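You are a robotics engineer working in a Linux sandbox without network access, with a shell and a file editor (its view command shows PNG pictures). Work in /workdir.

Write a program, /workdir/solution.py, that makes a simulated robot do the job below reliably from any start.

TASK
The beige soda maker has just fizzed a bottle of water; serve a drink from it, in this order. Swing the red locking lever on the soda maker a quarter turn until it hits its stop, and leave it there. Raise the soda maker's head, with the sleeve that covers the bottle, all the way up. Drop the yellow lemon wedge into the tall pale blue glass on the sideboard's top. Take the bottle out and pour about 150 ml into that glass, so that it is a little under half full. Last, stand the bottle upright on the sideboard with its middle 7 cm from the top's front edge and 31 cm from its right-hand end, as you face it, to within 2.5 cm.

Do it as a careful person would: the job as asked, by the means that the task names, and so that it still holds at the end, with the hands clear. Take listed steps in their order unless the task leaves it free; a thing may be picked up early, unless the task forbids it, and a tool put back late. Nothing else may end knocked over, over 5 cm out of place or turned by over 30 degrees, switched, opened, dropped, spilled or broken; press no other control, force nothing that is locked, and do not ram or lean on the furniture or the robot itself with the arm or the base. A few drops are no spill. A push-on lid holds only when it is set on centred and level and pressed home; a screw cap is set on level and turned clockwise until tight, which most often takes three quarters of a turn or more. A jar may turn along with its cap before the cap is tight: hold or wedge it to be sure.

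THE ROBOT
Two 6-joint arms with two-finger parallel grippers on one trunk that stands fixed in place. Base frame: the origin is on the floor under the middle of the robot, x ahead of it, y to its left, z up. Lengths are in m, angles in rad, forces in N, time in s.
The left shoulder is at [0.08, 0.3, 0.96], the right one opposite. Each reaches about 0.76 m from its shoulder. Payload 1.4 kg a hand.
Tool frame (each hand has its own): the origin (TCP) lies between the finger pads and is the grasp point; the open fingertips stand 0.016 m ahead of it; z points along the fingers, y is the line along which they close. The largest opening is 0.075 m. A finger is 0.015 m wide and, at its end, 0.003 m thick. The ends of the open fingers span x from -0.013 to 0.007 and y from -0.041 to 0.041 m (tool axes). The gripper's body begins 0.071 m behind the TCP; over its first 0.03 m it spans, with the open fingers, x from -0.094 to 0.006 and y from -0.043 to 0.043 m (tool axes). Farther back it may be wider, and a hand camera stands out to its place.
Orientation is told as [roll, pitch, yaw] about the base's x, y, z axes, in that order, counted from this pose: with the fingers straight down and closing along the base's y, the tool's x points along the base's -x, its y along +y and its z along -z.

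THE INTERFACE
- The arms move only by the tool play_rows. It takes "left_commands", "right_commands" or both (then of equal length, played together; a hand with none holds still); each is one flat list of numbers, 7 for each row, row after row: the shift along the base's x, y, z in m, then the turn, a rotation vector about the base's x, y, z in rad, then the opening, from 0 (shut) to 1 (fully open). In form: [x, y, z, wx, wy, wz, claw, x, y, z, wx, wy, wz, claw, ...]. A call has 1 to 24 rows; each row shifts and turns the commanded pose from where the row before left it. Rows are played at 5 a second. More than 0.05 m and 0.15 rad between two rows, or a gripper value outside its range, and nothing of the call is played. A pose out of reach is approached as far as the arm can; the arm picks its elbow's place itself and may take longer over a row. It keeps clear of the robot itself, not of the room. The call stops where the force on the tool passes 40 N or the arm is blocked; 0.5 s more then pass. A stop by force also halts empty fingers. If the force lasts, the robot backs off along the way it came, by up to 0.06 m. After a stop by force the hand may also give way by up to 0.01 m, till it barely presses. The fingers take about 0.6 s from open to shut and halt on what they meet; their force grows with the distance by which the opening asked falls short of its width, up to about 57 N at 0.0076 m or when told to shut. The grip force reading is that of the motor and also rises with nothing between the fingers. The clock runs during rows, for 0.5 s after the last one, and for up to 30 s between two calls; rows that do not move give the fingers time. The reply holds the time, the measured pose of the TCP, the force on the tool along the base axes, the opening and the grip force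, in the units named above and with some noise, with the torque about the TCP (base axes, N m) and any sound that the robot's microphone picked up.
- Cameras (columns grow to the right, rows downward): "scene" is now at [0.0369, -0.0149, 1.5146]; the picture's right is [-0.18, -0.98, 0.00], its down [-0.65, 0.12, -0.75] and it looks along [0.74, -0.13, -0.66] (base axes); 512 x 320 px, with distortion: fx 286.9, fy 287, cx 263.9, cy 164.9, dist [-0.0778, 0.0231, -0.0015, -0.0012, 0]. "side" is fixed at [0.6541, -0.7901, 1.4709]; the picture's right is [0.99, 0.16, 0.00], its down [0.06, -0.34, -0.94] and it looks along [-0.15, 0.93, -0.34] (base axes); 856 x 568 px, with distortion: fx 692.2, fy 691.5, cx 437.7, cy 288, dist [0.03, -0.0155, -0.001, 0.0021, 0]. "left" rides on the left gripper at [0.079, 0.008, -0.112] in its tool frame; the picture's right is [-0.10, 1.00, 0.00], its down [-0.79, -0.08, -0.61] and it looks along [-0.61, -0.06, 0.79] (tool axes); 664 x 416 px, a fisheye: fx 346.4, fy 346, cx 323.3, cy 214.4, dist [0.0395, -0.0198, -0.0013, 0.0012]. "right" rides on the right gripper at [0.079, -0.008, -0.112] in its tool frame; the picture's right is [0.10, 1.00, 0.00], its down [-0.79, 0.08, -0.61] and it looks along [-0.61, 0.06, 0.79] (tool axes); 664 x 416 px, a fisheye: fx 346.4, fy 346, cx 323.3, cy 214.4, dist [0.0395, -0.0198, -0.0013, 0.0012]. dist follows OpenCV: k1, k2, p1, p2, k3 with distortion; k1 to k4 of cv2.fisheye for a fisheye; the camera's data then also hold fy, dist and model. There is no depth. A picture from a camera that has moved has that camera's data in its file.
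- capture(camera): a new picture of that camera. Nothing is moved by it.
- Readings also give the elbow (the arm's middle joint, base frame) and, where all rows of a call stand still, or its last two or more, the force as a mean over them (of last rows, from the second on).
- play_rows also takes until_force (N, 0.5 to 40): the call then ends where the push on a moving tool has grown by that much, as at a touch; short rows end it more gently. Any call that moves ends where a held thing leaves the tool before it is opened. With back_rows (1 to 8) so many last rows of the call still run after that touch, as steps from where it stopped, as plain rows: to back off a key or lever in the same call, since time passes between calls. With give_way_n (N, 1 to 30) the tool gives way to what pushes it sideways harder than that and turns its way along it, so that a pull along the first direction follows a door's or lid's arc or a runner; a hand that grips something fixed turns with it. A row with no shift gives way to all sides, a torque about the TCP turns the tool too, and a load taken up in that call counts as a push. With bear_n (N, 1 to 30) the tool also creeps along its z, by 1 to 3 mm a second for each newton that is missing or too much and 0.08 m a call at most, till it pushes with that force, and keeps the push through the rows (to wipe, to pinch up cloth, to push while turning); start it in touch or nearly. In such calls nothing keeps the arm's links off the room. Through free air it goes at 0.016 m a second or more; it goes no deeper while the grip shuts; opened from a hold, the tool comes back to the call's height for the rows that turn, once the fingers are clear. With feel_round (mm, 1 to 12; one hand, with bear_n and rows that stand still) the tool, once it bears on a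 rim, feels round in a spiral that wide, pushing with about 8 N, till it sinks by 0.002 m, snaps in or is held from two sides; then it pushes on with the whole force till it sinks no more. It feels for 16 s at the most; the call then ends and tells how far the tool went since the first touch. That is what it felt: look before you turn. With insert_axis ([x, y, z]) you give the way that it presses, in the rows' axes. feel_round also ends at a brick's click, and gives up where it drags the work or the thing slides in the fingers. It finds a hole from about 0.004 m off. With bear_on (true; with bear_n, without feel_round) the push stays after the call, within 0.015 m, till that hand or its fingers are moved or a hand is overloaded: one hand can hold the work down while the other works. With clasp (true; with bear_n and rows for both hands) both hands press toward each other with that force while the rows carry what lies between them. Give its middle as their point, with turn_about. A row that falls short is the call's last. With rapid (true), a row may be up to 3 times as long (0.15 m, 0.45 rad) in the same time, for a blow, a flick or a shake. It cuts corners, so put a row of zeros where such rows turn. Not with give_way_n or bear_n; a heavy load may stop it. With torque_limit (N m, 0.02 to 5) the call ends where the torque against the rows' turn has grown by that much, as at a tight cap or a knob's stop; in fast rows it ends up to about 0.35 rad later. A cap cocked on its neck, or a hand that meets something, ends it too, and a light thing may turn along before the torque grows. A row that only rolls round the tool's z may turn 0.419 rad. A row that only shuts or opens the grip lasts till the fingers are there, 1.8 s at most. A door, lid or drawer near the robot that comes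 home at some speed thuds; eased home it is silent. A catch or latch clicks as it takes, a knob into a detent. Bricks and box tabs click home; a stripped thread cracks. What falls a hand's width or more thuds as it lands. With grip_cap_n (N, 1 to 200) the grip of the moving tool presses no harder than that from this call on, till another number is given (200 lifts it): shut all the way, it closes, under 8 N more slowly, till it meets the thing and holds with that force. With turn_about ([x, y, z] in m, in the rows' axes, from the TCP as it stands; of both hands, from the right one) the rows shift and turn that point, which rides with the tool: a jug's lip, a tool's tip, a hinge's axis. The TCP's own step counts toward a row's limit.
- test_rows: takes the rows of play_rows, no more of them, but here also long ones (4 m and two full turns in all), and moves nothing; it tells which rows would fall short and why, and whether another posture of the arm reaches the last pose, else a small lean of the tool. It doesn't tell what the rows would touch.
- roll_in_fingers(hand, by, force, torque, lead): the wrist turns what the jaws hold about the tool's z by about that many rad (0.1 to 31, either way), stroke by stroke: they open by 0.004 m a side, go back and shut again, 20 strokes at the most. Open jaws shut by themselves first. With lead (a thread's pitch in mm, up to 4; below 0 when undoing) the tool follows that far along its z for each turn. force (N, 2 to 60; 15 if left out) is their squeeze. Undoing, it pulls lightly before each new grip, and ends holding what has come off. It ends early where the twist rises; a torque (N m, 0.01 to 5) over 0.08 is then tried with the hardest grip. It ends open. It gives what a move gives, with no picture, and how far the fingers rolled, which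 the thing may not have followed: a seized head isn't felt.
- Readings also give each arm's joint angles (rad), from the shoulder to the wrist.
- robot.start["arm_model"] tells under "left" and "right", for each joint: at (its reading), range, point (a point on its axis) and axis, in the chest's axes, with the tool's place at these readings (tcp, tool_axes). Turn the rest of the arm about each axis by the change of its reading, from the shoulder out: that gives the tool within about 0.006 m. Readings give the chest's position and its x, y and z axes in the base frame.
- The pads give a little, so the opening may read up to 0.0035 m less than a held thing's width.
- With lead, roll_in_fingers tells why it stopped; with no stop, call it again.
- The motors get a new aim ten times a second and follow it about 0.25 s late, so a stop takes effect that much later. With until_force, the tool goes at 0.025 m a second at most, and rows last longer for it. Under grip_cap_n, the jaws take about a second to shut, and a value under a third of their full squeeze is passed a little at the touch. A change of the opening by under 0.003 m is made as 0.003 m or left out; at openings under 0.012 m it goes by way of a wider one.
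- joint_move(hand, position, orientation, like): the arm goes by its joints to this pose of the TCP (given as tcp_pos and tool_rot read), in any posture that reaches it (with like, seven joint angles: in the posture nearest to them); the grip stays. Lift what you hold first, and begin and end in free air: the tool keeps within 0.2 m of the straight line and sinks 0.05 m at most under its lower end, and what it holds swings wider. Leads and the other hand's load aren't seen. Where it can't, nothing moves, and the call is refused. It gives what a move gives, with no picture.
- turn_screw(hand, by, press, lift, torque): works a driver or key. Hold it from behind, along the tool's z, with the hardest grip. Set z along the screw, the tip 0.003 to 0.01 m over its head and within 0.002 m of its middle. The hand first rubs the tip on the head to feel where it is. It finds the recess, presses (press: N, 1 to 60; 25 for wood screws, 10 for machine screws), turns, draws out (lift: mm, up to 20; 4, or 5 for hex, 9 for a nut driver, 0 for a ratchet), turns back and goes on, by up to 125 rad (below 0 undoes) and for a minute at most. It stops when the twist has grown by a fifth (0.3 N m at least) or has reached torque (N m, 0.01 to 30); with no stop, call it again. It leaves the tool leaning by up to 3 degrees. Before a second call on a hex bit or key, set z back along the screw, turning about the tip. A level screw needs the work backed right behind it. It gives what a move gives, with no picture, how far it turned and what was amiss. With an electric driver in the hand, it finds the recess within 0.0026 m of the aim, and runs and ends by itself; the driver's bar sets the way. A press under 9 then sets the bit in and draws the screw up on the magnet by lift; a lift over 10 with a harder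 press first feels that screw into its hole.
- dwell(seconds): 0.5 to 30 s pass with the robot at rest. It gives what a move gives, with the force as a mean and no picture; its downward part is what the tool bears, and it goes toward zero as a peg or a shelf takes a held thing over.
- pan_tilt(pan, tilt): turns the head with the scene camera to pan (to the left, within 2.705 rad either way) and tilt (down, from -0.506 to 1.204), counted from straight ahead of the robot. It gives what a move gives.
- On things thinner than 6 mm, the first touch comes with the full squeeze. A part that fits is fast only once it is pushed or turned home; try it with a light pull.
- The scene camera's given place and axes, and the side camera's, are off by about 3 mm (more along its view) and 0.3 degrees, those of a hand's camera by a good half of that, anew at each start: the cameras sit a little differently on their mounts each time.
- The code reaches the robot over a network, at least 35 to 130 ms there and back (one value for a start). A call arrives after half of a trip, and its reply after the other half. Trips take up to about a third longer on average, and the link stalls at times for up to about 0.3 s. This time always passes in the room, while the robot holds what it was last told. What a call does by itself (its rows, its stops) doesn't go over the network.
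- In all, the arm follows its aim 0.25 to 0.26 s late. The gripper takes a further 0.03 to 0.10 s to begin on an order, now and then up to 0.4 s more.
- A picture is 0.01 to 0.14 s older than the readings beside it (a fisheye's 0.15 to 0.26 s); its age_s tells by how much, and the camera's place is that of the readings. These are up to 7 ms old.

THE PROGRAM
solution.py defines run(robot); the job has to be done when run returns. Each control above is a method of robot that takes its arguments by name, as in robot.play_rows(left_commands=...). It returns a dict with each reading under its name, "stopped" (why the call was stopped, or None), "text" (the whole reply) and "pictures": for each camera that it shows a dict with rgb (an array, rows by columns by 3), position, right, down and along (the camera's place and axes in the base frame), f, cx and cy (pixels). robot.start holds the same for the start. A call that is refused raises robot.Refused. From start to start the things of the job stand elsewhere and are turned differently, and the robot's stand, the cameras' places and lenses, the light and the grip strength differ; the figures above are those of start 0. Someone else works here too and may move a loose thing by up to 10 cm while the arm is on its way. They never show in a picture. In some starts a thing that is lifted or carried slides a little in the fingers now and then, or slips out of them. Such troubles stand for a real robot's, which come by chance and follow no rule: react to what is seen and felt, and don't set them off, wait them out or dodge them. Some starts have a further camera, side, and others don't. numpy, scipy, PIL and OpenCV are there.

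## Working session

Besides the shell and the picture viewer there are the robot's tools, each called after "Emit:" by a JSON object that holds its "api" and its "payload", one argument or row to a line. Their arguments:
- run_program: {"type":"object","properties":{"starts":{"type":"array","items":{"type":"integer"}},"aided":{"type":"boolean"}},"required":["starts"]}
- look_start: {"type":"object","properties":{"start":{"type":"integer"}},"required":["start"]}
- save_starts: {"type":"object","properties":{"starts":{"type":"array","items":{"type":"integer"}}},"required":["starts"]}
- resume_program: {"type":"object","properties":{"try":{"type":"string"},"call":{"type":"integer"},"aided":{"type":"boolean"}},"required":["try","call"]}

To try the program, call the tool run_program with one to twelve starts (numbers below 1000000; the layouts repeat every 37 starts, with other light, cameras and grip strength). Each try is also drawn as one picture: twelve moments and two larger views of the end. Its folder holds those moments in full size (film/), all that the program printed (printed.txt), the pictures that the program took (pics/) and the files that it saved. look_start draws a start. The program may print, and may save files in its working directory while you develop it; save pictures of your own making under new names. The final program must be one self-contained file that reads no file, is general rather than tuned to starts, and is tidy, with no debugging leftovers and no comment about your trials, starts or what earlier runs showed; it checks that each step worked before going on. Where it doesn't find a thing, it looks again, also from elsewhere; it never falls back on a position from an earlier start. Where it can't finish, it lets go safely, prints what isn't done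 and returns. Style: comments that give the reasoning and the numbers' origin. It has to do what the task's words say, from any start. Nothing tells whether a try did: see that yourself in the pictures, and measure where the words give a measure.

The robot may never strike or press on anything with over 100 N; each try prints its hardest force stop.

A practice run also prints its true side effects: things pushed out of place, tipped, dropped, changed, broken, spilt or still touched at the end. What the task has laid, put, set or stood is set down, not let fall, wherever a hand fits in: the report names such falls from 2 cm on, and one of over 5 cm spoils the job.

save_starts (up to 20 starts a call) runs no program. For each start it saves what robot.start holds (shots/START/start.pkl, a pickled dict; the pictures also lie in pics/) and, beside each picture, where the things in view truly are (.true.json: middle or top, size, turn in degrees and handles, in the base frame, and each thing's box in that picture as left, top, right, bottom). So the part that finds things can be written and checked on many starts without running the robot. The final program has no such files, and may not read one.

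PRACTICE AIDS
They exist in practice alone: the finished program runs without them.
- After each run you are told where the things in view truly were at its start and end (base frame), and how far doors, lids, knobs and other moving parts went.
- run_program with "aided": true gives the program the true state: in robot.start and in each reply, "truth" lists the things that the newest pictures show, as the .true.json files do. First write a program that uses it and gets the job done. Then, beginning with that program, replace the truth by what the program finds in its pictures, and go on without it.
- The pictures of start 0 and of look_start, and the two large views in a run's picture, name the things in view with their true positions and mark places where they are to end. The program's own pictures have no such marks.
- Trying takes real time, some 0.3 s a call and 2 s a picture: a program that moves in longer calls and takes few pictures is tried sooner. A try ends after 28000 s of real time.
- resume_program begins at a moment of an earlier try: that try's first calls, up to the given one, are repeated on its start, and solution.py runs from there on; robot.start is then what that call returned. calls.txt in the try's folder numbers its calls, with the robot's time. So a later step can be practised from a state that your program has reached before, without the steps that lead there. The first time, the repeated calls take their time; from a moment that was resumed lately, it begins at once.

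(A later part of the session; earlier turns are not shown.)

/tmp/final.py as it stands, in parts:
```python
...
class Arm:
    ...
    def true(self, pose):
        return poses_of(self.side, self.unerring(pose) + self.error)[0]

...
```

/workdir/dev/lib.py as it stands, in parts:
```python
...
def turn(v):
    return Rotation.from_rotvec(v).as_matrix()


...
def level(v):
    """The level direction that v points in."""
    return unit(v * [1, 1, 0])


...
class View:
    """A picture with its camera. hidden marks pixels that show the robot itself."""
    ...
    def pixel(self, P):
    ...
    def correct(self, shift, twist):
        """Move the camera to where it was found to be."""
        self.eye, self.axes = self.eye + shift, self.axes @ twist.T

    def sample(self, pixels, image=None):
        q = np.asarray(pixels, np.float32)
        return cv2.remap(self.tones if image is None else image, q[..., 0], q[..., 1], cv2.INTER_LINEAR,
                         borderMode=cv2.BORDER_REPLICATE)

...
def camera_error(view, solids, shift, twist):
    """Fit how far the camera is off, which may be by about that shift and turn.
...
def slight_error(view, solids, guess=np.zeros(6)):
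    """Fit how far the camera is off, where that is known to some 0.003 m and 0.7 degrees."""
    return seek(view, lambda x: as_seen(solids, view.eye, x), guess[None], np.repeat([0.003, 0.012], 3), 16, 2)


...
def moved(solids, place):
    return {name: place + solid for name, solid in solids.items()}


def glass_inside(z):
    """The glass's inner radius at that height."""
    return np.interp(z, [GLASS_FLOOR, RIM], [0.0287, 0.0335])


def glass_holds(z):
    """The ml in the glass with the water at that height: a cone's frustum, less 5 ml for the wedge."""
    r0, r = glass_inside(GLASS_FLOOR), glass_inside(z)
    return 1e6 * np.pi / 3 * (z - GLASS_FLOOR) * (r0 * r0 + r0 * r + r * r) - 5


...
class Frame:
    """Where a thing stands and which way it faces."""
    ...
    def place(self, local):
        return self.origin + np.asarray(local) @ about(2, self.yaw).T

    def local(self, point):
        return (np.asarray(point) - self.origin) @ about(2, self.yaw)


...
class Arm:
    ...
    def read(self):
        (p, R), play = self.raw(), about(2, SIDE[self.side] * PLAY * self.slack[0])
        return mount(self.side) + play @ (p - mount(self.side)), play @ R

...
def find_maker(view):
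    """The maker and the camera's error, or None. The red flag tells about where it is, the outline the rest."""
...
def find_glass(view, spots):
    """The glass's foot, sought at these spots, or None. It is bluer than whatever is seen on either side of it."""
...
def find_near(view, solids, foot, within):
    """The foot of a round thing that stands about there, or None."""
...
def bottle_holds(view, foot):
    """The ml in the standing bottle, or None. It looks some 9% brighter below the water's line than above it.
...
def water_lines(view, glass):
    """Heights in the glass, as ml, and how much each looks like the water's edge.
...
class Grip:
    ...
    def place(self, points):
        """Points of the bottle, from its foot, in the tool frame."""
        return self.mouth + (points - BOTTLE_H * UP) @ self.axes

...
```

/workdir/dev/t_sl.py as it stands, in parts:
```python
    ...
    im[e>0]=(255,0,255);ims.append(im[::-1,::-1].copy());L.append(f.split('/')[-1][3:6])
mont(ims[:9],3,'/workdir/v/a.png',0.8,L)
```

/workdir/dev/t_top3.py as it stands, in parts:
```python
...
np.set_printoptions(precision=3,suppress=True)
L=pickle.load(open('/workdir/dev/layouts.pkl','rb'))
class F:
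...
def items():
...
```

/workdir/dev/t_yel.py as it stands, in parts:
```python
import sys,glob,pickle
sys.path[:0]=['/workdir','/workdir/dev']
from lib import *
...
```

Emit:
{"api": "run_program", "payload": {
  "starts": [555,556,557,558,559,560,561,562,563,564,565,566]
}}

```text
start 555: the program ran to its end; ended at 217 s after 169 calls; force stops 0; side effects: none; picture: runs/055_start555/film.png
truly, at the start (base frame, m): soda maker catch middle [0.706, 0.069, 1.176], turned to 0.0 degrees (shut 0.0, open 90.0); soda maker head middle [0.657, 0.122, 1.132], slid to 0.135 (shut 0.0, open 0.138); lemon wedge middle [0.495, 0.181, 0.867], turned 3.0 degrees; tall glass middle [0.708, -0.077, 0.925], turned 60.0 degrees; soda bottle middle [0.656, 0.122, 0.989], turned 180.0 degrees; sideboard top [0.511, 0.76, 0.86], turned -180.0 degrees; filter spigot middle [0.644, 0.382, 1.044], turned to 0.0 degrees (shut 0.0, open 60.0); linen cupboard drawer middle [0.624, 0.1, 0.733], slid to 0.0 (shut 0.0, open 0.304); water filter middle [0.734, 0.382, 0.99], turned -90.0 degrees; dispenser knob middle [0.606, 0.62, 1.026], turned to 0.0 degrees (shut 0.0, open 360.0); fizz button middle [0.661, 0.122, 1.159], slid to -0.0 (shut 0.0, open 0.003); soda maker middle [0.701, 0.122, 1.08], turned -90.0 degrees; cereal dispenser middle [0.676, 0.62, 1.035], turned -90.0 degrees; filter reservoir middle [0.756, 0.382, 1.145], turned -90.0 degrees
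truly, at the end (base frame, m): soda maker catch middle [0.699, 0.064, 1.176], turned to 90.0 degrees (shut 0.0, open 90.0); soda maker head middle [0.654, 0.122, 1.267], slid to 0.0001 (shut 0.0, open 0.138); lemon wedge middle [0.708, -0.064, 0.877], turned -1.0 degrees; tall glass middle [0.708, -0.077, 0.925], turned 60.0 degrees; soda bottle middle [0.509, 0.064, 0.975], turned 173.0 degrees; sideboard top [0.511, 0.76, 0.86], turned -180.0 degrees; dispenser knob middle [0.606, 0.62, 1.026], turned to 0.0 degrees (shut 0.0, open 360.0); ice button middle [0.502, 0.91, 0.96], slid to -0.0 (shut 0.0, open 0.003); filter spigot middle [0.644, 0.382, 1.044], turned to 0.0 degrees (shut 0.0, open 60.0)
truly, parts that move: soda maker catch turns from 0 (shut) to 90 (open) degrees: 0 at the start, 0 to 90 on the way, 90 at the end; soda maker head slides from 0 (shut) to 138 (open) mm: 135 at the start, 0 to 135 on the way, 0.1 at the end; filter spigot turns from 0 (shut) to 60 (open) degrees: 0 at the start, 0 to 0 on the way, 0 at the end; linen cupboard drawer slides from 0 (shut) to 304 (open) mm: 0 at the start, 0 to 0 on the way, 0 at the end; dispenser knob turns from 0 (shut) to 360 (open) degrees: 0 at the start, 0 to 0 on the way, 0 at the end; fizz button slides from 0 (shut) to 3 (open) mm: -0 at the start, -0 to -0 on the way, -0 at the end; ice button slides from 0 (shut) to 3 (open) mm: -0 at the start, -0 to -0 on the way, -0 at the end

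start 556: the program ran to its end; ended at 164 s after 130 calls; force stops 0; side effects: none; picture: runs/055_start556/film.png
truly, at the start (base frame, m): soda maker catch middle [0.636, -0.047, 1.176], turned to 0.0 degrees (shut 0.0, open 90.0); soda maker head middle [0.639, 0.026, 1.132], slid to 0.135 (shut 0.0, open 0.138); lemon wedge middle [0.645, 0.27, 0.867], turned 21.0 degrees; tall glass middle [0.452, 0.057, 0.925], turned 174.0 degrees; soda bottle middle [0.638, 0.026, 0.989], turned 135.0 degrees; sideboard top [0.969, 0.671, 0.86], turned 135.0 degrees; lid middle [0.566, -0.212, 0.868], turned 135.0 degrees; linen cupboard drawer middle [0.583, 0.124, 0.733], slid to 0.0 (shut 0.0, open 0.304); soda maker middle [0.67, -0.006, 1.08], turned -135.0 degrees
truly, at the end (base frame, m): soda maker catch middle [0.629, -0.047, 1.176], turned to 90.0 degrees (shut 0.0, open 90.0); soda maker head middle [0.637, 0.026, 1.267], slid to 0.0001 (shut 0.0, open 0.138); lemon wedge middle [0.452, 0.053, 0.876], turned -32.0 degrees; tall glass middle [0.452, 0.057, 0.925], turned 174.0 degrees; soda bottle middle [0.479, 0.171, 0.975], turned 150.0 degrees; sideboard top [0.969, 0.671, 0.86], turned 135.0 degrees
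truly, parts that move: soda maker catch turns from 0 (shut) to 90 (open) degrees: 0 at the start, 0 to 90 on the way, 90 at the end; soda maker head slides from 0 (shut) to 138 (open) mm: 135 at the start, 0 to 135 on the way, 0.1 at the end; linen cupboard drawer slides from 0 (shut) to 304 (open) mm: 0 at the start, 0 to 0 on the way, 0 at the end; fizz button slides from 0 (shut) to 3 (open) mm: -0 at the start, -0 to -0 on the way, -0 at the end; filter spigot turns from 0 (shut) to 60 (open) degrees: 0 at the start, 0 to 0 on the way, 0 at the end; dispenser knob turns from 0 (shut) to 360 (open) degrees: 0 at the start, 0 to 0 on the way, 0 at the end

start 557: the program ran to its end; ended at 188 s after 139 calls; force stops 0; side effects: none; picture: runs/055_start557/film.png
truly, at the start (base frame, m): soda maker catch middle [0.706, 0.087, 1.176], turned to 0.0 degrees (shut 0.0, open 90.0); soda maker head middle [0.657, 0.14, 1.132], slid to 0.135 (shut 0.0, open 0.138); lemon wedge middle [0.528, 0.373, 0.867], turned -158.0 degrees; tall glass middle [0.543, -0.053, 0.925], turned 15.0 degrees; soda bottle middle [0.656, 0.14, 0.989], turned 180.0 degrees; sideboard top [0.511, 0.76, 0.86], turned -180.0 degrees; filter spigot middle [0.644, 0.4, 1.044], turned to 0.0 degrees (shut 0.0, open 60.0); linen cupboard drawer middle [0.624, 0.1, 0.733], slid to 0.0 (shut 0.0, open 0.304); water filter middle [0.734, 0.4, 0.99], turned -90.0 degrees; dispenser knob middle [0.606, 0.62, 1.026], turned to 0.0 degrees (shut 0.0, open 360.0); fizz button middle [0.661, 0.14, 1.159], slid to -0.0 (shut 0.0, open 0.003); soda maker middle [0.701, 0.14, 1.08], turned -90.0 degrees; cereal dispenser middle [0.676, 0.62, 1.035], turned -90.0 degrees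; filter reservoir middle [0.756, 0.4, 1.145], turned -90.0 degrees
truly, at the end (base frame, m): soda maker catch middle [0.699, 0.082, 1.176], turned to 89.9 degrees (shut 0.0, open 90.0); soda maker head middle [0.654, 0.14, 1.267], slid to 0.0001 (shut 0.0, open 0.138); lemon wedge middle [0.547, -0.047, 0.876], turned 136.0 degrees; tall glass middle [0.543, -0.053, 0.925], turned 15.0 degrees; soda bottle middle [0.518, 0.068, 0.975], turned 168.0 degrees; sideboard top [0.511, 0.76, 0.86], turned -180.0 degrees; dispenser knob middle [0.606, 0.62, 1.026], turned to 0.0 degrees (shut 0.0, open 360.0); filter spigot middle [0.644, 0.4, 1.044], turned to 0.0 degrees (shut 0.0, open 60.0); ice button middle [0.502, 0.91, 0.96], slid to -0.0 (shut 0.0, open 0.003)
truly, parts that move: soda maker catch turns from 0 (shut) to 90 (open) degrees: 0 at the start, 0 to 90 on the way, 89.9 at the end; soda maker head slides from 0 (shut) to 138 (open) mm: 135 at the start, 0 to 135 on the way, 0.1 at the end; filter spigot turns from 0 (shut) to 60 (open) degrees: 0 at the start, 0 to 0 on the way, 0 at the end; linen cupboard drawer slides from 0 (shut) to 304 (open) mm: 0 at the start, 0 to 0 on the way, 0 at the end; dispenser knob turns from 0 (shut) to 360 (open) degrees: 0 at the start, 0 to 0 on the way, 0 at the end; fizz button slides from 0 (shut) to 3 (open) mm: -0 at the start, -0 to -0 on the way, -0 at the end; ice button slides from 0 (shut) to 3 (open) mm: -0 at the start, -0 to -0 on the way, -0 at the end; china cupboard drawer slides from 0 (shut) to 304 (open) mm: 0 at the start, 0 to 0 on the way, 0 at the end

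start 558: the program ran to its end; ended at 212 s after 156 calls; force stops 0; side effects: none; picture: runs/055_start558/film.png
truly, at the start (base frame, m): soda maker catch middle [0.706, 0.083, 1.176], turned to 0.0 degrees (shut 0.0, open 90.0); soda maker head middle [0.657, 0.136, 1.132], slid to 0.135 (shut 0.0, open 0.138); lemon wedge middle [0.507, 0.403, 0.867], turned 25.0 degrees; tall glass middle [0.531, -0.095, 0.925], turned -147.0 degrees; soda bottle middle [0.656, 0.136, 0.989], turned 180.0 degrees; filter spigot middle [0.644, 0.396, 1.044], turned to 0.0 degrees (shut 0.0, open 60.0); linen cupboard drawer middle [0.624, 0.1, 0.733], slid to 0.0 (shut 0.0, open 0.304); water filter middle [0.734, 0.396, 0.99], turned -90.0 degrees; dispenser knob middle [0.606, 0.62, 1.026], turned to 0.0 degrees (shut 0.0, open 360.0); fizz button middle [0.661, 0.136, 1.159], slid to -0.0 (shut 0.0, open 0.003); soda maker middle [0.701, 0.136, 1.08], turned -90.0 degrees; cereal dispenser middle [0.676, 0.62, 1.035], turned -90.0 degrees; filter reservoir middle [0.756, 0.396, 1.145], turned -90.0 degrees
truly, at the end (base frame, m): soda maker catch middle [0.698, 0.078, 1.176], turned to 89.8 degrees (shut 0.0, open 90.0); soda maker head middle [0.654, 0.137, 1.267], slid to 0.0001 (shut 0.0, open 0.138); lemon wedge middle [0.538, -0.089, 0.876], turned -54.0 degrees; tall glass middle [0.531, -0.095, 0.925], turned -147.0 degrees; soda bottle middle [0.514, 0.068, 0.975], turned 173.0 degrees; sideboard top [0.511, 0.76, 0.86], turned -180.0 degrees; dispenser knob middle [0.606, 0.62, 1.026], turned to 0.0 degrees (shut 0.0, open 360.0); filter spigot middle [0.644, 0.396, 1.044], turned to 0.0 degrees (shut 0.0, open 60.0)
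truly, parts that move: soda maker catch turns from 0 (shut) to 90 (open) degrees: 0 at the start, 0 to 90 on the way, 89.8 at the end; soda maker head slides from 0 (shut) to 138 (open) mm: 135 at the start, 0 to 135 on the way, 0.1 at the end; filter spigot turns from 0 (shut) to 60 (open) degrees: 0 at the start, 0 to 0 on the way, 0 at the end; linen cupboard drawer slides from 0 (shut) to 304 (open) mm: 0 at the start, 0 to 0 on the way, 0 at the end; dispenser knob turns from 0 (shut) to 360 (open) degrees: 0 at the start, 0 to 0 on the way, 0 at the end; fizz button slides from 0 (shut) to 3 (open) mm: -0 at the start, -0 to -0 on the way, -0 at the end; ice button slides from 0 (shut) to 3 (open) mm: -0 at the start, -0 to -0 on the way, -0 at the end; china cupboard drawer slides from 0 (shut) to 304 (open) mm: 0 at the start, 0 to 0 on the way, 0 at the end

start 559: the program ran to its end; ended at 169 s after 136 calls; force stops 0; side effects: none; picture: runs/055_start559/film.png
truly, at the start (base frame, m): soda maker catch middle [0.706, -0.03, 1.176], turned to 0.0 degrees (shut 0.0, open 90.0); soda maker head middle [0.657, 0.023, 1.132], slid to 0.135 (shut 0.0, open 0.138); lemon wedge middle [0.477, 0.165, 0.867], turned -9.0 degrees; tall glass middle [0.592, -0.106, 0.925], turned -7.0 degrees; soda bottle middle [0.656, 0.023, 0.989], turned 180.0 degrees; sideboard top [0.511, 0.76, 0.86], turned -180.0 degrees; filter spigot middle [0.644, 0.283, 1.044], turned to 0.0 degrees (shut 0.0, open 60.0); linen cupboard drawer middle [0.624, 0.1, 0.733], slid to 0.0 (shut 0.0, open 0.304); water filter middle [0.734, 0.283, 0.99], turned -90.0 degrees; dispenser knob middle [0.606, 0.62, 1.026], turned to 0.0 degrees (shut 0.0, open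 360.0); filter reservoir middle [0.756, 0.283, 1.145], turned -90.0 degrees; cereal dispenser middle [0.676, 0.62, 1.035], turned -90.0 degrees
truly, at the end (base frame, m): soda maker catch middle [0.697, -0.034, 1.176], turned to 90.0 degrees (shut 0.0, open 90.0); soda maker head middle [0.653, 0.025, 1.267], slid to 0.0001 (shut 0.0, open 0.138); lemon wedge middle [0.602, -0.096, 0.88], turned -32.0 degrees; tall glass middle [0.592, -0.106, 0.925], turned -7.0 degrees; soda bottle middle [0.512, 0.075, 0.975], turned 178.0 degrees; sideboard top [0.511, 0.76, 0.86], turned -180.0 degrees; dispenser knob middle [0.606, 0.62, 1.026], turned to 0.0 degrees (shut 0.0, open 360.0); cereal dispenser middle [0.676, 0.62, 1.035], turned -90.0 degrees; filter spigot middle [0.644, 0.283, 1.044], turned to 0.0 degrees (shut 0.0, open 60.0)
truly, parts that move: soda maker catch turns from 0 (shut) to 90 (open) degrees: 0 at the start, 0 to 90 on the way, 90 at the end; soda maker head slides from 0 (shut) to 138 (open) mm: 135 at the start, 0 to 135 on the way, 0.1 at the end; filter spigot turns from 0 (shut) to 60 (open) degrees: 0 at the start, 0 to 0 on the way, 0 at the end; linen cupboard drawer slides from 0 (shut) to 304 (open) mm: 0 at the start, 0 to 0 on the way, 0 at the end; dispenser knob turns from 0 (shut) to 360 (open) degrees: 0 at the start, 0 to 0 on the way, 0 at the end; fizz button slides from 0 (shut) to 3 (open) mm: -0 at the start, -0 to -0 on the way, -0 at the end; ice button slides from 0 (shut) to 3 (open) mm: -0 at the start, -0 to -0 on the way, -0 at the end

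start 560: the program ran to its end; ended at 199 s after 163 calls; force stops 0; side effects: none; picture: runs/055_start560/film.png
truly, at the start (base frame, m): soda maker catch middle [0.706, 0.006, 1.176], turned to 0.0 degrees (shut 0.0, open 90.0); soda maker head middle [0.657, 0.059, 1.132], slid to 0.135 (shut 0.0, open 0.138); lemon wedge middle [0.529, 0.091, 0.867], turned 88.0 degrees; tall glass middle [0.546, -0.105, 0.925], turned 180.0 degrees; soda bottle middle [0.656, 0.059, 0.989], turned 180.0 degrees; sideboard top [0.511, 0.81, 0.86], turned -180.0 degrees; filter spigot middle [0.644, 0.319, 1.044], turned to 0.0 degrees (shut 0.0, open 60.0); linen cupboard drawer middle [0.624, 0.15, 0.733], slid to 0.0 (shut 0.0, open 0.304); water filter middle [0.734, 0.319, 0.99], turned -90.0 degrees; filter reservoir middle [0.756, 0.319, 1.145], turned -90.0 degrees; fizz button middle [0.661, 0.059, 1.159], slid to -0.0 (shut 0.0, open 0.003); dispenser knob middle [0.606, 0.67, 1.026], turned to 0.0 degrees (shut 0.0, open 360.0)
truly, at the end (base frame, m): soda maker catch middle [0.699, 0.002, 1.176], turned to 90.0 degrees (shut 0.0, open 90.0); soda maker head middle [0.655, 0.06, 1.267], slid to 0.0001 (shut 0.0, open 0.138); lemon wedge middle [0.551, -0.108, 0.876], turned 179.0 degrees; tall glass middle [0.546, -0.105, 0.925], turned 179.0 degrees; soda bottle middle [0.516, 0.115, 0.975], turned -155.0 degrees; sideboard top [0.511, 0.81, 0.86], turned -180.0 degrees; dispenser knob middle [0.606, 0.67, 1.026], turned to 0.0 degrees (shut 0.0, open 360.0); filter spigot middle [0.644, 0.319, 1.044], turned to 0.0 degrees (shut 0.0, open 60.0); cereal dispenser middle [0.676, 0.67, 1.035], turned -90.0 degrees
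truly, parts that move: soda maker catch turns from 0 (shut) to 90 (open) degrees: 0 at the start, 0 to 90 on the way, 90 at the end; soda maker head slides from 0 (shut) to 138 (open) mm: 135 at the start, 0 to 135 on the way, 0.1 at the end; filter spigot turns from 0 (shut) to 60 (open) degrees: 0 at the start, 0 to 0 on the way, 0 at the end; linen cupboard drawer slides from 0 (shut) to 304 (open) mm: 0 at the start, 0 to 0 on the way, 0 at the end; fizz button slides from 0 (shut) to 3 (open) mm: -0 at the start, -0 to -0 on the way, -0 at the end; dispenser knob turns from 0 (shut) to 360 (open) degrees: 0 at the start, 0 to 0 on the way, 0 at the end

start 561: the program ran to its end; ended at 212 s after 158 calls; force stops 0; side effects: none; picture: runs/055_start561/film.png
truly, at the start (base frame, m): soda maker catch middle [0.706, 0.028, 1.176], turned to 0.0 degrees (shut 0.0, open 90.0); soda maker head middle [0.657, 0.081, 1.132], slid to 0.135 (shut 0.0, open 0.138); lemon wedge middle [0.468, 0.251, 0.867], turned 60.0 degrees; tall glass middle [0.68, -0.101, 0.925], turned 155.0 degrees; soda bottle middle [0.656, 0.081, 0.989], turned 180.0 degrees; sideboard top [0.511, 0.86, 0.86], turned -180.0 degrees; linen cupboard drawer middle [0.624, 0.2, 0.733], slid to 0.0 (shut 0.0, open 0.304); filter spigot middle [0.644, 0.341, 1.044], turned to 0.0 degrees (shut 0.0, open 60.0); water filter middle [0.734, 0.341, 0.99], turned -90.0 degrees; fizz button middle [0.661, 0.081, 1.159], slid to -0.0 (shut 0.0, open 0.003); filter reservoir middle [0.756, 0.341, 1.145], turned -90.0 degrees
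truly, at the end (base frame, m): soda maker catch middle [0.697, 0.024, 1.176], turned to 90.0 degrees (shut 0.0, open 90.0); soda maker head middle [0.653, 0.082, 1.267], slid to 0.0001 (shut 0.0, open 0.138); lemon wedge middle [0.677, -0.105, 0.876], turned 37.0 degrees; tall glass middle [0.68, -0.101, 0.925], turned 155.0 degrees; soda bottle middle [0.516, 0.166, 0.975], turned -170.0 degrees; sideboard top [0.511, 0.86, 0.86], turned -180.0 degrees; dispenser knob middle [0.606, 0.72, 1.026], turned to 0.0 degrees (shut 0.0, open 360.0); filter spigot middle [0.644, 0.341, 1.044], turned to 0.0 degrees (shut 0.0, open 60.0); cereal dispenser middle [0.676, 0.72, 1.035], turned -90.0 degrees
truly, parts that move: soda maker catch turns from 0 (shut) to 90 (open) degrees: 0 at the start, 0 to 90 on the way, 90 at the end; soda maker head slides from 0 (shut) to 138 (open) mm: 135 at the start, 0 to 135 on the way, 0.1 at the end; linen cupboard drawer slides from 0 (shut) to 304 (open) mm: 0 at the start, 0 to 0 on the way, 0 at the end; filter spigot turns from 0 (shut) to 60 (open) degrees: 0 at the start, 0 to 0 on the way, 0 at the end; fizz button slides from 0 (shut) to 3 (open) mm: -0 at the start, -0 to -0 on the way, -0 at the end; dispenser knob turns from 0 (shut) to 360 (open) degrees: 0 at the start, 0 to 0 on the way, 0 at the end

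start 562: the program ran to its end; ended at 175 s after 132 calls; force stops 0; side effects: none; picture: runs/055_start562/film.png
truly, at the start (base frame, m): soda maker catch middle [0.637, -0.079, 1.176], turned to 0.0 degrees (shut 0.0, open 90.0); soda maker head middle [0.64, -0.006, 1.132], slid to 0.135 (shut 0.0, open 0.138); lemon wedge middle [0.611, 0.171, 0.867], turned -180.0 degrees; tall glass middle [0.51, -0.185, 0.925], turned 40.0 degrees; soda bottle middle [0.639, -0.006, 0.989], turned 135.0 degrees; sideboard top [0.969, 0.53, 0.86], turned 135.0 degrees; lid middle [0.566, -0.354, 0.868], turned 135.0 degrees; linen cupboard drawer middle [0.583, -0.017, 0.733], slid to 0.0 (shut 0.0, open 0.304); soda maker middle [0.671, -0.038, 1.08], turned -135.0 degrees
truly, at the end (base frame, m): soda maker catch middle [0.626, -0.078, 1.176], turned to 89.7 degrees (shut 0.0, open 90.0); soda maker head middle [0.633, -0.005, 1.267], slid to 0.0001 (shut 0.0, open 0.138); lemon wedge middle [0.515, -0.182, 0.876], turned 144.0 degrees; tall glass middle [0.51, -0.185, 0.925], turned 40.0 degrees; soda bottle middle [0.477, 0.037, 0.975], turned 134.0 degrees; sideboard top [0.969, 0.53, 0.86], turned 135.0 degrees; lid middle [0.566, -0.354, 0.868], turned 135.0 degrees
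truly, parts that move: soda maker catch turns from 0 (shut) to 90 (open) degrees: 0 at the start, 0 to 90 on the way, 89.7 at the end; soda maker head slides from 0 (shut) to 138 (open) mm: 135 at the start, 0 to 135 on the way, 0.1 at the end; linen cupboard drawer slides from 0 (shut) to 304 (open) mm: 0 at the start, 0 to 0 on the way, 0 at the end; filter spigot turns from 0 (shut) to 60 (open) degrees: 0 at the start, 0 to 0 on the way, 0 at the end; fizz button slides from 0 (shut) to 3 (open) mm: -0 at the start, -0 to -0 on the way, -0 at the end; dispenser knob turns from 0 (shut) to 360 (open) degrees: 0 at the start, 0 to 0 on the way, 0 at the end

start 563: the program ran to its end; ended at 175 s after 139 calls; force stops 0; side effects: none; picture: runs/055_start563/film.png
truly, at the start (base frame, m): soda maker catch middle [0.669, -0.079, 1.176], turned to 0.0 degrees (shut 0.0, open 90.0); soda maker head middle [0.671, -0.007, 1.132], slid to 0.135 (shut 0.0, open 0.138); lemon wedge middle [0.704, 0.148, 0.867], turned 135.0 degrees; tall glass middle [0.623, -0.159, 0.925], turned 64.0 degrees; soda bottle middle [0.671, -0.006, 0.989], turned 135.0 degrees; sideboard top [0.969, 0.671, 0.86], turned 135.0 degrees; lid middle [0.566, -0.212, 0.868], turned 135.0 degrees; linen cupboard drawer middle [0.583, 0.124, 0.733], slid to 0.0 (shut 0.0, open 0.304); soda maker middle [0.702, -0.038, 1.08], turned -135.0 degrees
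truly, at the end (base frame, m): soda maker catch middle [0.662, -0.079, 1.176], turned to 90.0 degrees (shut 0.0, open 90.0); soda maker head middle [0.671, -0.006, 1.267], slid to 0.0001 (shut 0.0, open 0.138); lemon wedge middle [0.621, -0.169, 0.876], turned 168.0 degrees; tall glass middle [0.623, -0.159, 0.925], turned 64.0 degrees; soda bottle middle [0.481, 0.173, 0.975], turned 150.0 degrees; sideboard top [0.969, 0.671, 0.86], turned 135.0 degrees
truly, parts that move: soda maker catch turns from 0 (shut) to 90 (open) degrees: 0 at the start, 0 to 90 on the way, 90 at the end; soda maker head slides from 0 (shut) to 138 (open) mm: 135 at the start, 0 to 135 on the way, 0.1 at the end; linen cupboard drawer slides from 0 (shut) to 304 (open) mm: 0 at the start, 0 to 0 on the way, 0 at the end; fizz button slides from 0 (shut) to 3 (open) mm: -0 at the start, -0 to -0 on the way, -0 at the end; filter spigot turns from 0 (shut) to 60 (open) degrees: 0 at the start, 0 to 0 on the way, 0 at the end; dispenser knob turns from 0 (shut) to 360 (open) degrees: 0 at the start, 0 to 0 on the way, 0 at the end

start 564: the program ran to its end; ended at 216 s after 170 calls; force stops 0; side effects: none; picture: runs/055_start564/film.png
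truly, at the start (base frame, m): soda maker catch middle [0.706, 0.086, 1.176], turned to 0.0 degrees (shut 0.0, open 90.0); soda maker head middle [0.657, 0.139, 1.132], slid to 0.135 (shut 0.0, open 0.138); lemon wedge middle [0.49, 0.38, 0.867], turned 96.0 degrees; tall glass middle [0.621, -0.039, 0.925], turned -69.0 degrees; soda bottle middle [0.656, 0.139, 0.989], turned 180.0 degrees; sideboard top [0.511, 0.76, 0.86], turned -180.0 degrees; filter spigot middle [0.644, 0.399, 1.044], turned to 0.0 degrees (shut 0.0, open 60.0); linen cupboard drawer middle [0.624, 0.1, 0.733], slid to 0.0 (shut 0.0, open 0.304); water filter middle [0.734, 0.399, 0.99], turned -90.0 degrees; dispenser knob middle [0.606, 0.62, 1.026], turned to 0.0 degrees (shut 0.0, open 360.0); fizz button middle [0.661, 0.139, 1.159], slid to -0.0 (shut 0.0, open 0.003); soda maker middle [0.701, 0.139, 1.08], turned -90.0 degrees; cereal dispenser middle [0.676, 0.62, 1.035], turned -90.0 degrees; filter reservoir middle [0.756, 0.399, 1.145], turned -90.0 degrees
truly, at the end (base frame, m): soda maker catch middle [0.699, 0.082, 1.176], turned to 90.0 degrees (shut 0.0, open 90.0); soda maker head middle [0.654, 0.14, 1.267], slid to 0.0001 (shut 0.0, open 0.138); lemon wedge middle [0.606, -0.043, 0.876], turned 121.0 degrees; tall glass middle [0.621, -0.039, 0.925], turned -69.0 degrees; soda bottle middle [0.514, 0.065, 0.975], turned 173.0 degrees; sideboard top [0.511, 0.76, 0.86], turned -180.0 degrees; dispenser knob middle [0.606, 0.62, 1.026], turned to 0.0 degrees (shut 0.0, open 360.0); filter spigot middle [0.644, 0.399, 1.044], turned to 0.0 degrees (shut 0.0, open 60.0)
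truly, parts that move: soda maker catch turns from 0 (shut) to 90 (open) degrees: 0 at the start, 0 to 90 on the way, 90 at the end; soda maker head slides from 0 (shut) to 138 (open) mm: 135 at the start, 0 to 135 on the way, 0.1 at the end; filter spigot turns from 0 (shut) to 60 (open) degrees: 0 at the start, 0 to 0 on the way, 0 at the end; linen cupboard drawer slides from 0 (shut) to 304 (open) mm: 0 at the start, 0 to 0 on the way, 0 at the end; dispenser knob turns from 0 (shut) to 360 (open) degrees: 0 at the start, 0 to 0 on the way, 0 at the end; fizz button slides from 0 (shut) to 3 (open) mm: -0 at the start, -0 to -0 on the way, -0 at the end; ice button slides from 0 (shut) to 3 (open) mm: -0 at the start, -0 to -0 on the way, -0 at the end; china cupboard drawer slides from 0 (shut) to 304 (open) mm: 0 at the start, 0 to 0 on the way, 0 at the end

start 565: the program ran to its end; ended at 193 s after 145 calls; force stops 0; side effects: none; picture: runs/055_start565/film.png
truly, at the start (base frame, m): soda maker catch middle [0.72, -0.273, 1.176], turned to 0.0 degrees (shut 0.0, open 90.0); soda maker head middle [0.723, -0.2, 1.132], slid to 0.135 (shut 0.0, open 0.138); lemon wedge middle [0.718, 0.074, 0.867], turned 126.0 degrees; tall glass middle [0.411, -0.268, 0.925], turned 126.0 degrees; soda bottle middle [0.723, -0.199, 0.989], turned 135.0 degrees; sideboard top [1.04, 0.459, 0.86], turned 135.0 degrees; lid middle [0.636, -0.424, 0.868], turned 135.0 degrees
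truly, at the end (base frame, m): soda maker catch middle [0.71, -0.274, 1.176], turned to 90.0 degrees (shut 0.0, open 90.0); soda maker head middle [0.717, -0.201, 1.267], slid to 0.0001 (shut 0.0, open 0.138); lemon wedge middle [0.411, -0.262, 0.876], turned -21.0 degrees; tall glass middle [0.411, -0.268, 0.925], turned 126.0 degrees; soda bottle middle [0.554, -0.048, 0.975], turned 157.0 degrees; sideboard top [1.04, 0.459, 0.86], turned 135.0 degrees
truly, parts that move: soda maker catch turns from 0 (shut) to 90 (open) degrees: 0 at the start, 0 to 90 on the way, 90 at the end; soda maker head slides from 0 (shut) to 138 (open) mm: 135 at the start, 0 to 135 on the way, 0.1 at the end; fizz button slides from 0 (shut) to 3 (open) mm: -0 at the start, -0 to -0 on the way, -0 at the end; filter spigot turns from 0 (shut) to 60 (open) degrees: 0 at the start, 0 to 0 on the way, 0 at the end; linen cupboard drawer slides from 0 (shut) to 304 (open) mm: 0 at the start, 0 to 0 on the way, 0 at the end; dispenser knob turns from 0 (shut) to 360 (open) degrees: 0 at the start, 0 to 0 on the way, 0 at the end

start 566: the program ran to its end; ended at 340 s after 222 calls; force stops 0; side effects: none; picture: runs/055_start566/film.png
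truly, at the start (base frame, m): soda maker catch middle [0.742, 0.067, 1.176], turned to 0.0 degrees (shut 0.0, open 90.0); soda maker head middle [0.693, 0.12, 1.132], slid to 0.135 (shut 0.0, open 0.138); lemon wedge middle [0.481, 0.21, 0.867], turned -44.0 degrees; tall glass middle [0.648, -0.136, 0.925], turned -67.0 degrees; soda bottle middle [0.692, 0.12, 0.989], turned 180.0 degrees; linen cupboard drawer middle [0.624, 0.15, 0.733], slid to 0.0 (shut 0.0, open 0.304); filter spigot middle [0.68, 0.38, 1.044], turned to 0.0 degrees (shut 0.0, open 60.0); water filter middle [0.77, 0.38, 0.99], turned -90.0 degrees; fizz button middle [0.697, 0.12, 1.159], slid to -0.0 (shut 0.0, open 0.003); dispenser knob middle [0.606, 0.67, 1.026], turned to 0.0 degrees (shut 0.0, open 360.0)
truly, at the end (base frame, m): soda maker catch middle [0.719, 0.092, 1.176], turned to 89.9 degrees (shut 0.0, open 90.0); soda maker head middle [0.69, 0.159, 1.267], slid to 0.0001 (shut 0.0, open 0.138); lemon wedge middle [0.649, -0.126, 0.892], turned 139.0 degrees; tall glass middle [0.648, -0.136, 0.925], turned -66.0 degrees; soda bottle middle [0.519, 0.112, 0.975], turned 149.0 degrees; sideboard top [0.511, 0.81, 0.86], turned -180.0 degrees; dispenser knob middle [0.606, 0.67, 1.026], turned to 0.0 degrees (shut 0.0, open 360.0)
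truly, parts that move: soda maker catch turns from 0 (shut) to 90 (open) degrees: 0 at the start, 0 to 90 on the way, 89.9 at the end; soda maker head slides from 0 (shut) to 138 (open) mm: 135 at the start, 0 to 135 on the way, 0.1 at the end; linen cupboard drawer slides from 0 (shut) to 304 (open) mm: 0 at the start, 0 to 0 on the way, 0 at the end; filter spigot turns from 0 (shut) to 60 (open) degrees: 0 at the start, 0 to 0 on the way, 0 at the end; fizz button slides from 0 (shut) to 3 (open) mm: -0 at the start, -0 to -0 on the way, -0 at the end; dispenser knob turns from 0 (shut) to 360 (open) degrees: 0 at the start, 0 to 0 on the way, 0 at the end
```

```bash
cd /workdir && ls runs/055_start555 runs/055_start555/film; ls runs/055_start555/pics | tail -30; cat runs/055_start55*/printed.txt runs/055_start56*/printed.txt | head -40; cat runs/055_start555/pics/$(ls runs/055_start555/pics | tail -2 | head -1) | head -c 900
```

```text
runs/055_start555:
calls.txt
film
film.png
pics
printed.txt
solution.py

runs/055_start555/film:
00_0s.png
01_1s.png
02_20s.png
03_37s.png
04_63s.png
05_90s.png
06_91s.png
07_117s.png
08_130s.png
09_155s.png
10_188s.png
11_217s.png
140_right.json
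140_right.png
142_right.json
142_right.png
145_right.json
145_right.png
148_right.json
148_right.png
151_right.json
151_right.png
166_right.json
166_right.png
167_right.json
167_right.png
169_right.json
169_right.png
175_scene.json
175_scene.png
177_right.json
177_right.png
179_right.json
179_right.png
188_right.json
188_right.png
189_right.json
189_right.png
191_right.json
191_right.png
197_scene.json
197_scene.png
{"position": [0.0336, 0.0116, 1.5075], "right": [0.144, -0.9896, 0.0], "down": [-0.7124, -0.1037, -0.6941], "along": [0.6869, 0.1, -0.7199], "f": 241.4, "cx": 263.9, "cy": 164.9, "fy": 241.5, "dist": [-0.0778, 0.0231, -0.0015, -0.0012, 0], "model": "radial", "age_s": 0.055}
```

View /workdir/runs/055_start566/film.png

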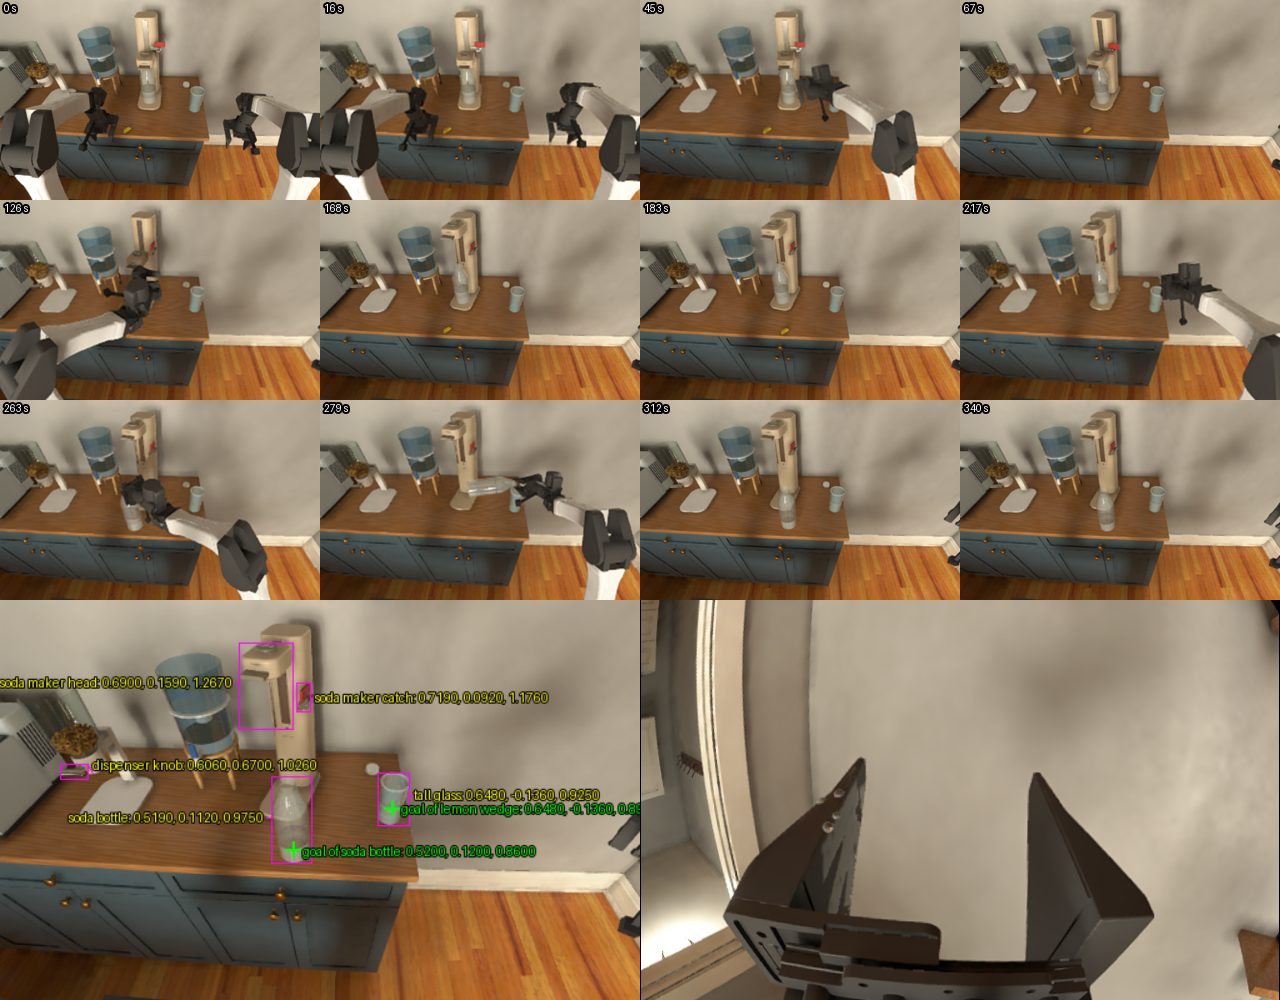

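```bash
cd /workdir && cat > dev/verify.py <<'E'
# verify.py RUN : amount (bottle before/after from the head, glass from the hand), and a sheet of the still looks
import sys,glob,json,pickle,os
sys.path[:0]=['/workdir/dev']
import numpy as np, cv2
from PIL import Image
import lib as S
LAY=pickle.load(open('/workdir/dev/layouts.pkl','rb'))
def load(p):
    c=json.load(open(p[:-4]+'.json'));c['rgb']=np.array(Image.open(p).convert('RGB'));return S.View(c)
tiles=[]
for d in sorted(glob.glob(f'/workdir/runs/{sys.argv[1]}_start*')):
    n=int(d.split('start')[-1]);L=LAY[n%37];P=sorted(glob.glob(d+'/pics/*.png'))
    scenes=[p for p in P if 'scene' in p];hands=[p for p in P if 'left' in p or 'right' in p]
    def rolled(p):
        c=json.load(open(p[:-4]+'.json'));return abs(c['right'][2])>0.85 and c['position'][2]<1.13
    last=load(scenes[-1]);m,err=S.find_maker(load(scenes[0])) or S.find_maker(load(scenes[1]))
    def sc(p):
        v=load(p);v.correct(err[:3],S.turn(err[3:]));return v
    last=sc(scenes[-1]);top=S.Frame(*L['top']);goal=top.place(S.GOAL)
    foot=S.find_near(last,S.BOTTLE,goal,0.04)
    st=np.arange(-0.12,0.12,0.008);spots=np.array([L['glass']+[a,b,0] for a in st for b in st])
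    spots=spots[np.linalg.norm((spots-goal)[:,:2],axis=1)>0.076]
    still=[p for p in hands if rolled(p)][-1]
    before=[p for p in scenes if p<still]
    glass=S.find_glass(sc(before[-1]),spots)
    if glass is None: glass=S.find_glass(last,spots)
    full=None
    for p in before[::-1]:
        v=sc(p);f=S.find_near(v,S.BOTTLE,m.place(S.BASE_TOP*S.UP),0.05)
        full=f is not None and S.bottle_holds(v,f)
        if full: break
    left=foot is not None and S.bottle_holds(last,foot)
    v=load(still);g=S.moved({**S.GLASS,**S.GLASS_INSIDE},glass)
    fit=S.camera_error(v,g,0.015,0.06);v.correct(fit.x[:3],S.turn(fit.x[3:6]))
    fit=S.slight_error(v,S.moved(S.GLASS,glass));v.correct(fit.x[:3],S.turn(fit.x[3:6]))
    ml,s=S.water_lines(v,glass)
    print(n,f"bottle {full and round(full)} -> {left and round(left)} = {full and left and round(full-left)}; glass {ml[s.argmax()]:.0f} ml (score {s.max():.2f}, fit {fit.score:.2f}) {os.path.basename(still)} printed: {open(d+'/printed.txt').read().strip()[:150]}")
    # glass seen square-on, with ticks at 120, 150, 180 ml
    side=np.cross(S.UP,S.level(glass-v.eye));near=-S.level(glass-v.eye)
    zs=np.arange(S.RIM+0.01,S.TOP-0.01,-0.0005);us=np.arange(-0.045,0.045,0.0005)
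    r=S.glass_inside(zs)[:,None]
    Q=glass+zs[:,None,None]*S.UP-us[None,:,None]*side+np.sqrt(np.maximum(r*r-us[None]**2,0))[...,None]*near
    im=v.sample(v.pixel(Q),v.rgb).astype(float);im=np.clip((im-im.mean())*2.2+128,0,255).astype(np.uint8).copy()
    for a,c in((120,(255,0,0)),(150,(0,200,0)),(180,(255,0,0))):
        y=int(np.abs(S.glass_holds(zs)-a).argmin());cv2.line(im,(0,y),(22,y),c,1);cv2.line(im,(158,y),(180,y),c,1)
    cv2.putText(im,str(n),(2,12),0,0.45,(255,255,0),1);tiles.append(im)
while len(tiles)%6: tiles.append(0*tiles[0])
Image.fromarray(np.vstack([np.hstack(tiles[k:k+6]) for k in range(0,len(tiles),6)])).save('/workdir/v/a.png')
E
python3 dev/verify.py 055
python3 - <<'E'
import sys,pickle;sys.path.insert(0,'/workdir/dev');import lib as S,numpy as np
L=pickle.load(open('/workdir/dev/layouts.pkl','rb'))
B={555:(.509,.064),556:(.479,.171),557:(.518,.068),558:(.514,.068),559:(.512,.075),560:(.516,.115),561:(.516,.166),562:(.477,.037),563:(.481,.173),564:(.514,.065),565:(.554,-.048),566:(.519,.112)}
for n,b in B.items():
    e=S.Frame(*L[n%37]['top']).local([*b,0])[:2]-[.07,.31];print(n,(e*1000).round(),round(np.linalg.norm(e)*1000),end=' | ')
E
```

```text
555 bottle 375 -> 256 = 119; glass 148 ml (score 0.21, fit 0.76) 151_right.png printed: 
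556 bottle 377 -> 246 = 131; glass 144 ml (score 0.16, fit 0.62) 135_left.png printed: 
557 bottle 377 -> 263 = 115; glass 141 ml (score 0.16, fit 0.77) 142_left.png printed: 
558 bottle 382 -> 260 = 122; glass 138 ml (score 0.14, fit 0.68) 164_right.png printed: 
559 bottle 373 -> 241 = 131; glass 145 ml (score 0.13, fit 0.75) 136_left.png printed: 
560 bottle 370 -> 244 = 127; glass 142 ml (score 0.16, fit 0.55) 167_left.png printed: 
561 bottle 368 -> 251 = 117; glass 148 ml (score 0.15, fit 0.65) 154_right.png printed: 
562 bottle 377 -> 248 = 129; glass 139 ml (score 0.15, fit 0.77) 132_left.png printed: 
563 bottle 382 -> 253 = 129; glass 135 ml (score 0.18, fit 0.76) 137_left.png printed: 
564 bottle 382 -> 256 = 127; glass 141 ml (score 0.18, fit 0.70) 171_right.png printed: 
565 bottle 385 -> 237 = 148; glass 153 ml (score 0.16, fit 0.76) 151_right.png printed: 
566 bottle 380 -> 248 = 131; glass 150 ml (score 0.17, fit 0.61) 209_right.png printed: 
555 [-11.  -6.] 13 | 556 [ -2. -10.] 10 | 557 [-2. -2.] 2 | 558 [-6. -2.] 6 | 559 [-8.  5.] 9 | 560 [-4. -5.] 6 | 561 [-4. -4.] 6 | 562 [-8. -7.] 11 | 563 [-2. -7.] 7 | 564 [-6. -5.] 8 | 565 [  6. -12.] 13 | 566 [-1. -8.] 8 | 
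```

View /workdir/v/a.png

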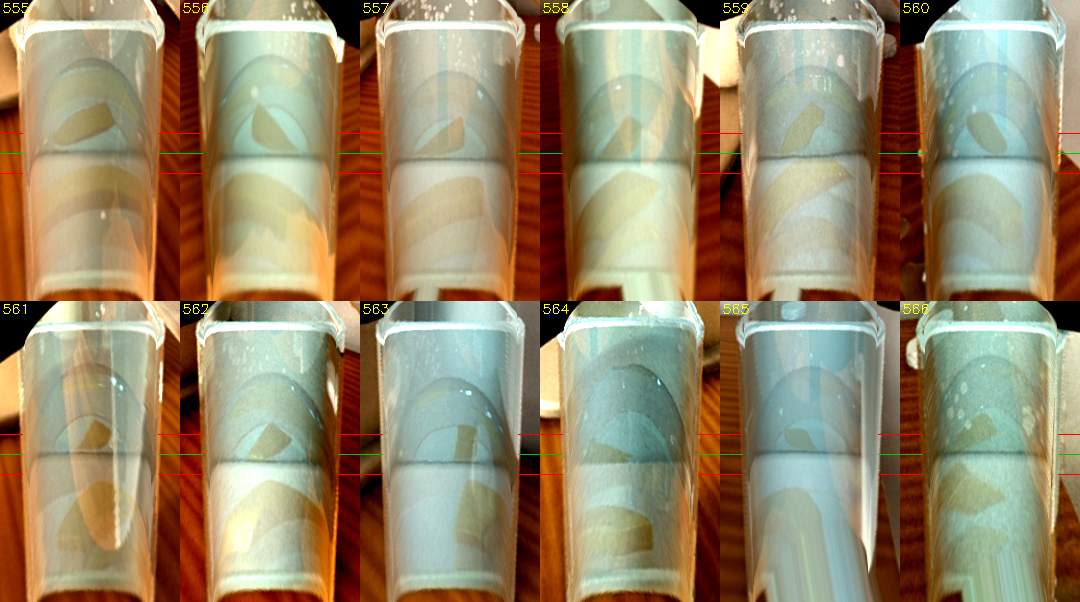

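```bash
cd /workdir && grep -ho "seen [0-9]* ml, bottle [0-9]* -> [0-9A-Za-z]*" runs/05[0-4]_*/printed.txt | awk '$7!="None"{printf "%s/%s(%s>%s) ", $2, $5-$7,$5,$7; s+=$2; b+=$5-$7; f+=$5; l+=$7; n++} END{print "\nmean",s/n,b/n,f/n,l/n,n}'; python3 - <<'E'
import glob,json
for p in sorted(glob.glob('/workdir/shots/0/pics/*scene*.true.json')):
    T=json.load(open(p))
    for t in (T if isinstance(T,list) else T.get('things',T)):
        if isinstance(t,dict) and any(k in t.get('name','') for k in('glass','bottle','lemon')): print(t)
E
```

```text
142/157(401>244) 145/146(394>248) 153/165(404>239) 151/167(404>237) 151/148(401>253) 144/150(394>244) 159/-34(217>251) 142/151(399>248) 147/155(399>244) 153/151(397>246) 163/152(389>237) 144/153(401>248) 147/139(397>258) 151/160(404>244) 144/-21(399>420) 145/148(392>244) 145/143(399>256) 142/146(397>251) 147/148(399>251) 154/157(394>237) 136/120(392>272) 136/143(401>258) 151/148(399>251) 154/156(397>241) 139/129(392>263) 142/148(392>244) 150/157(394>237) 205/201(399>198) 148/146(399>253) 147/141(399>258) 145/148(399>251) 156/165(406>241) 162/151(392>241) 151/158(397>239) 153/162(394>232) 147/148(394>246) 154/160(397>237) 138/141(397>256) 142/146(392>246) 150/151(399>248) 142/158(397>239) 142/141(397>256) 139/150(401>251) 138/148(399>251) 
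mean 148.545 143.114 393.318 250.205 44
{'name': 'lemon wedge', 'centre': [0.495, 0.181, 0.867], 'size': [0.044, 0.014, 0.014], 'yaw': 3.0, 'tilt': 0, 'foot_top_z': [0.86, 0.874], 'box': [155, 238, 162, 254]}
{'name': 'tall glass', 'centre': [0.708, -0.077, 0.925], 'size': [0.072, 0.07, 0.13], 'yaw': 60.0, 'tilt': 0, 'foot_top_z': [0.86, 0.99], 'box': [232, 142, 256, 188]}
{'name': 'soda bottle', 'centre': [0.656, 0.122, 0.989], 'size': [0.08, 0.08, 0.23], 'yaw': 180.0, 'tilt': 0, 'foot_top_z': [0.874, 1.104], 'box': [157, 140, 196, 207]}
```

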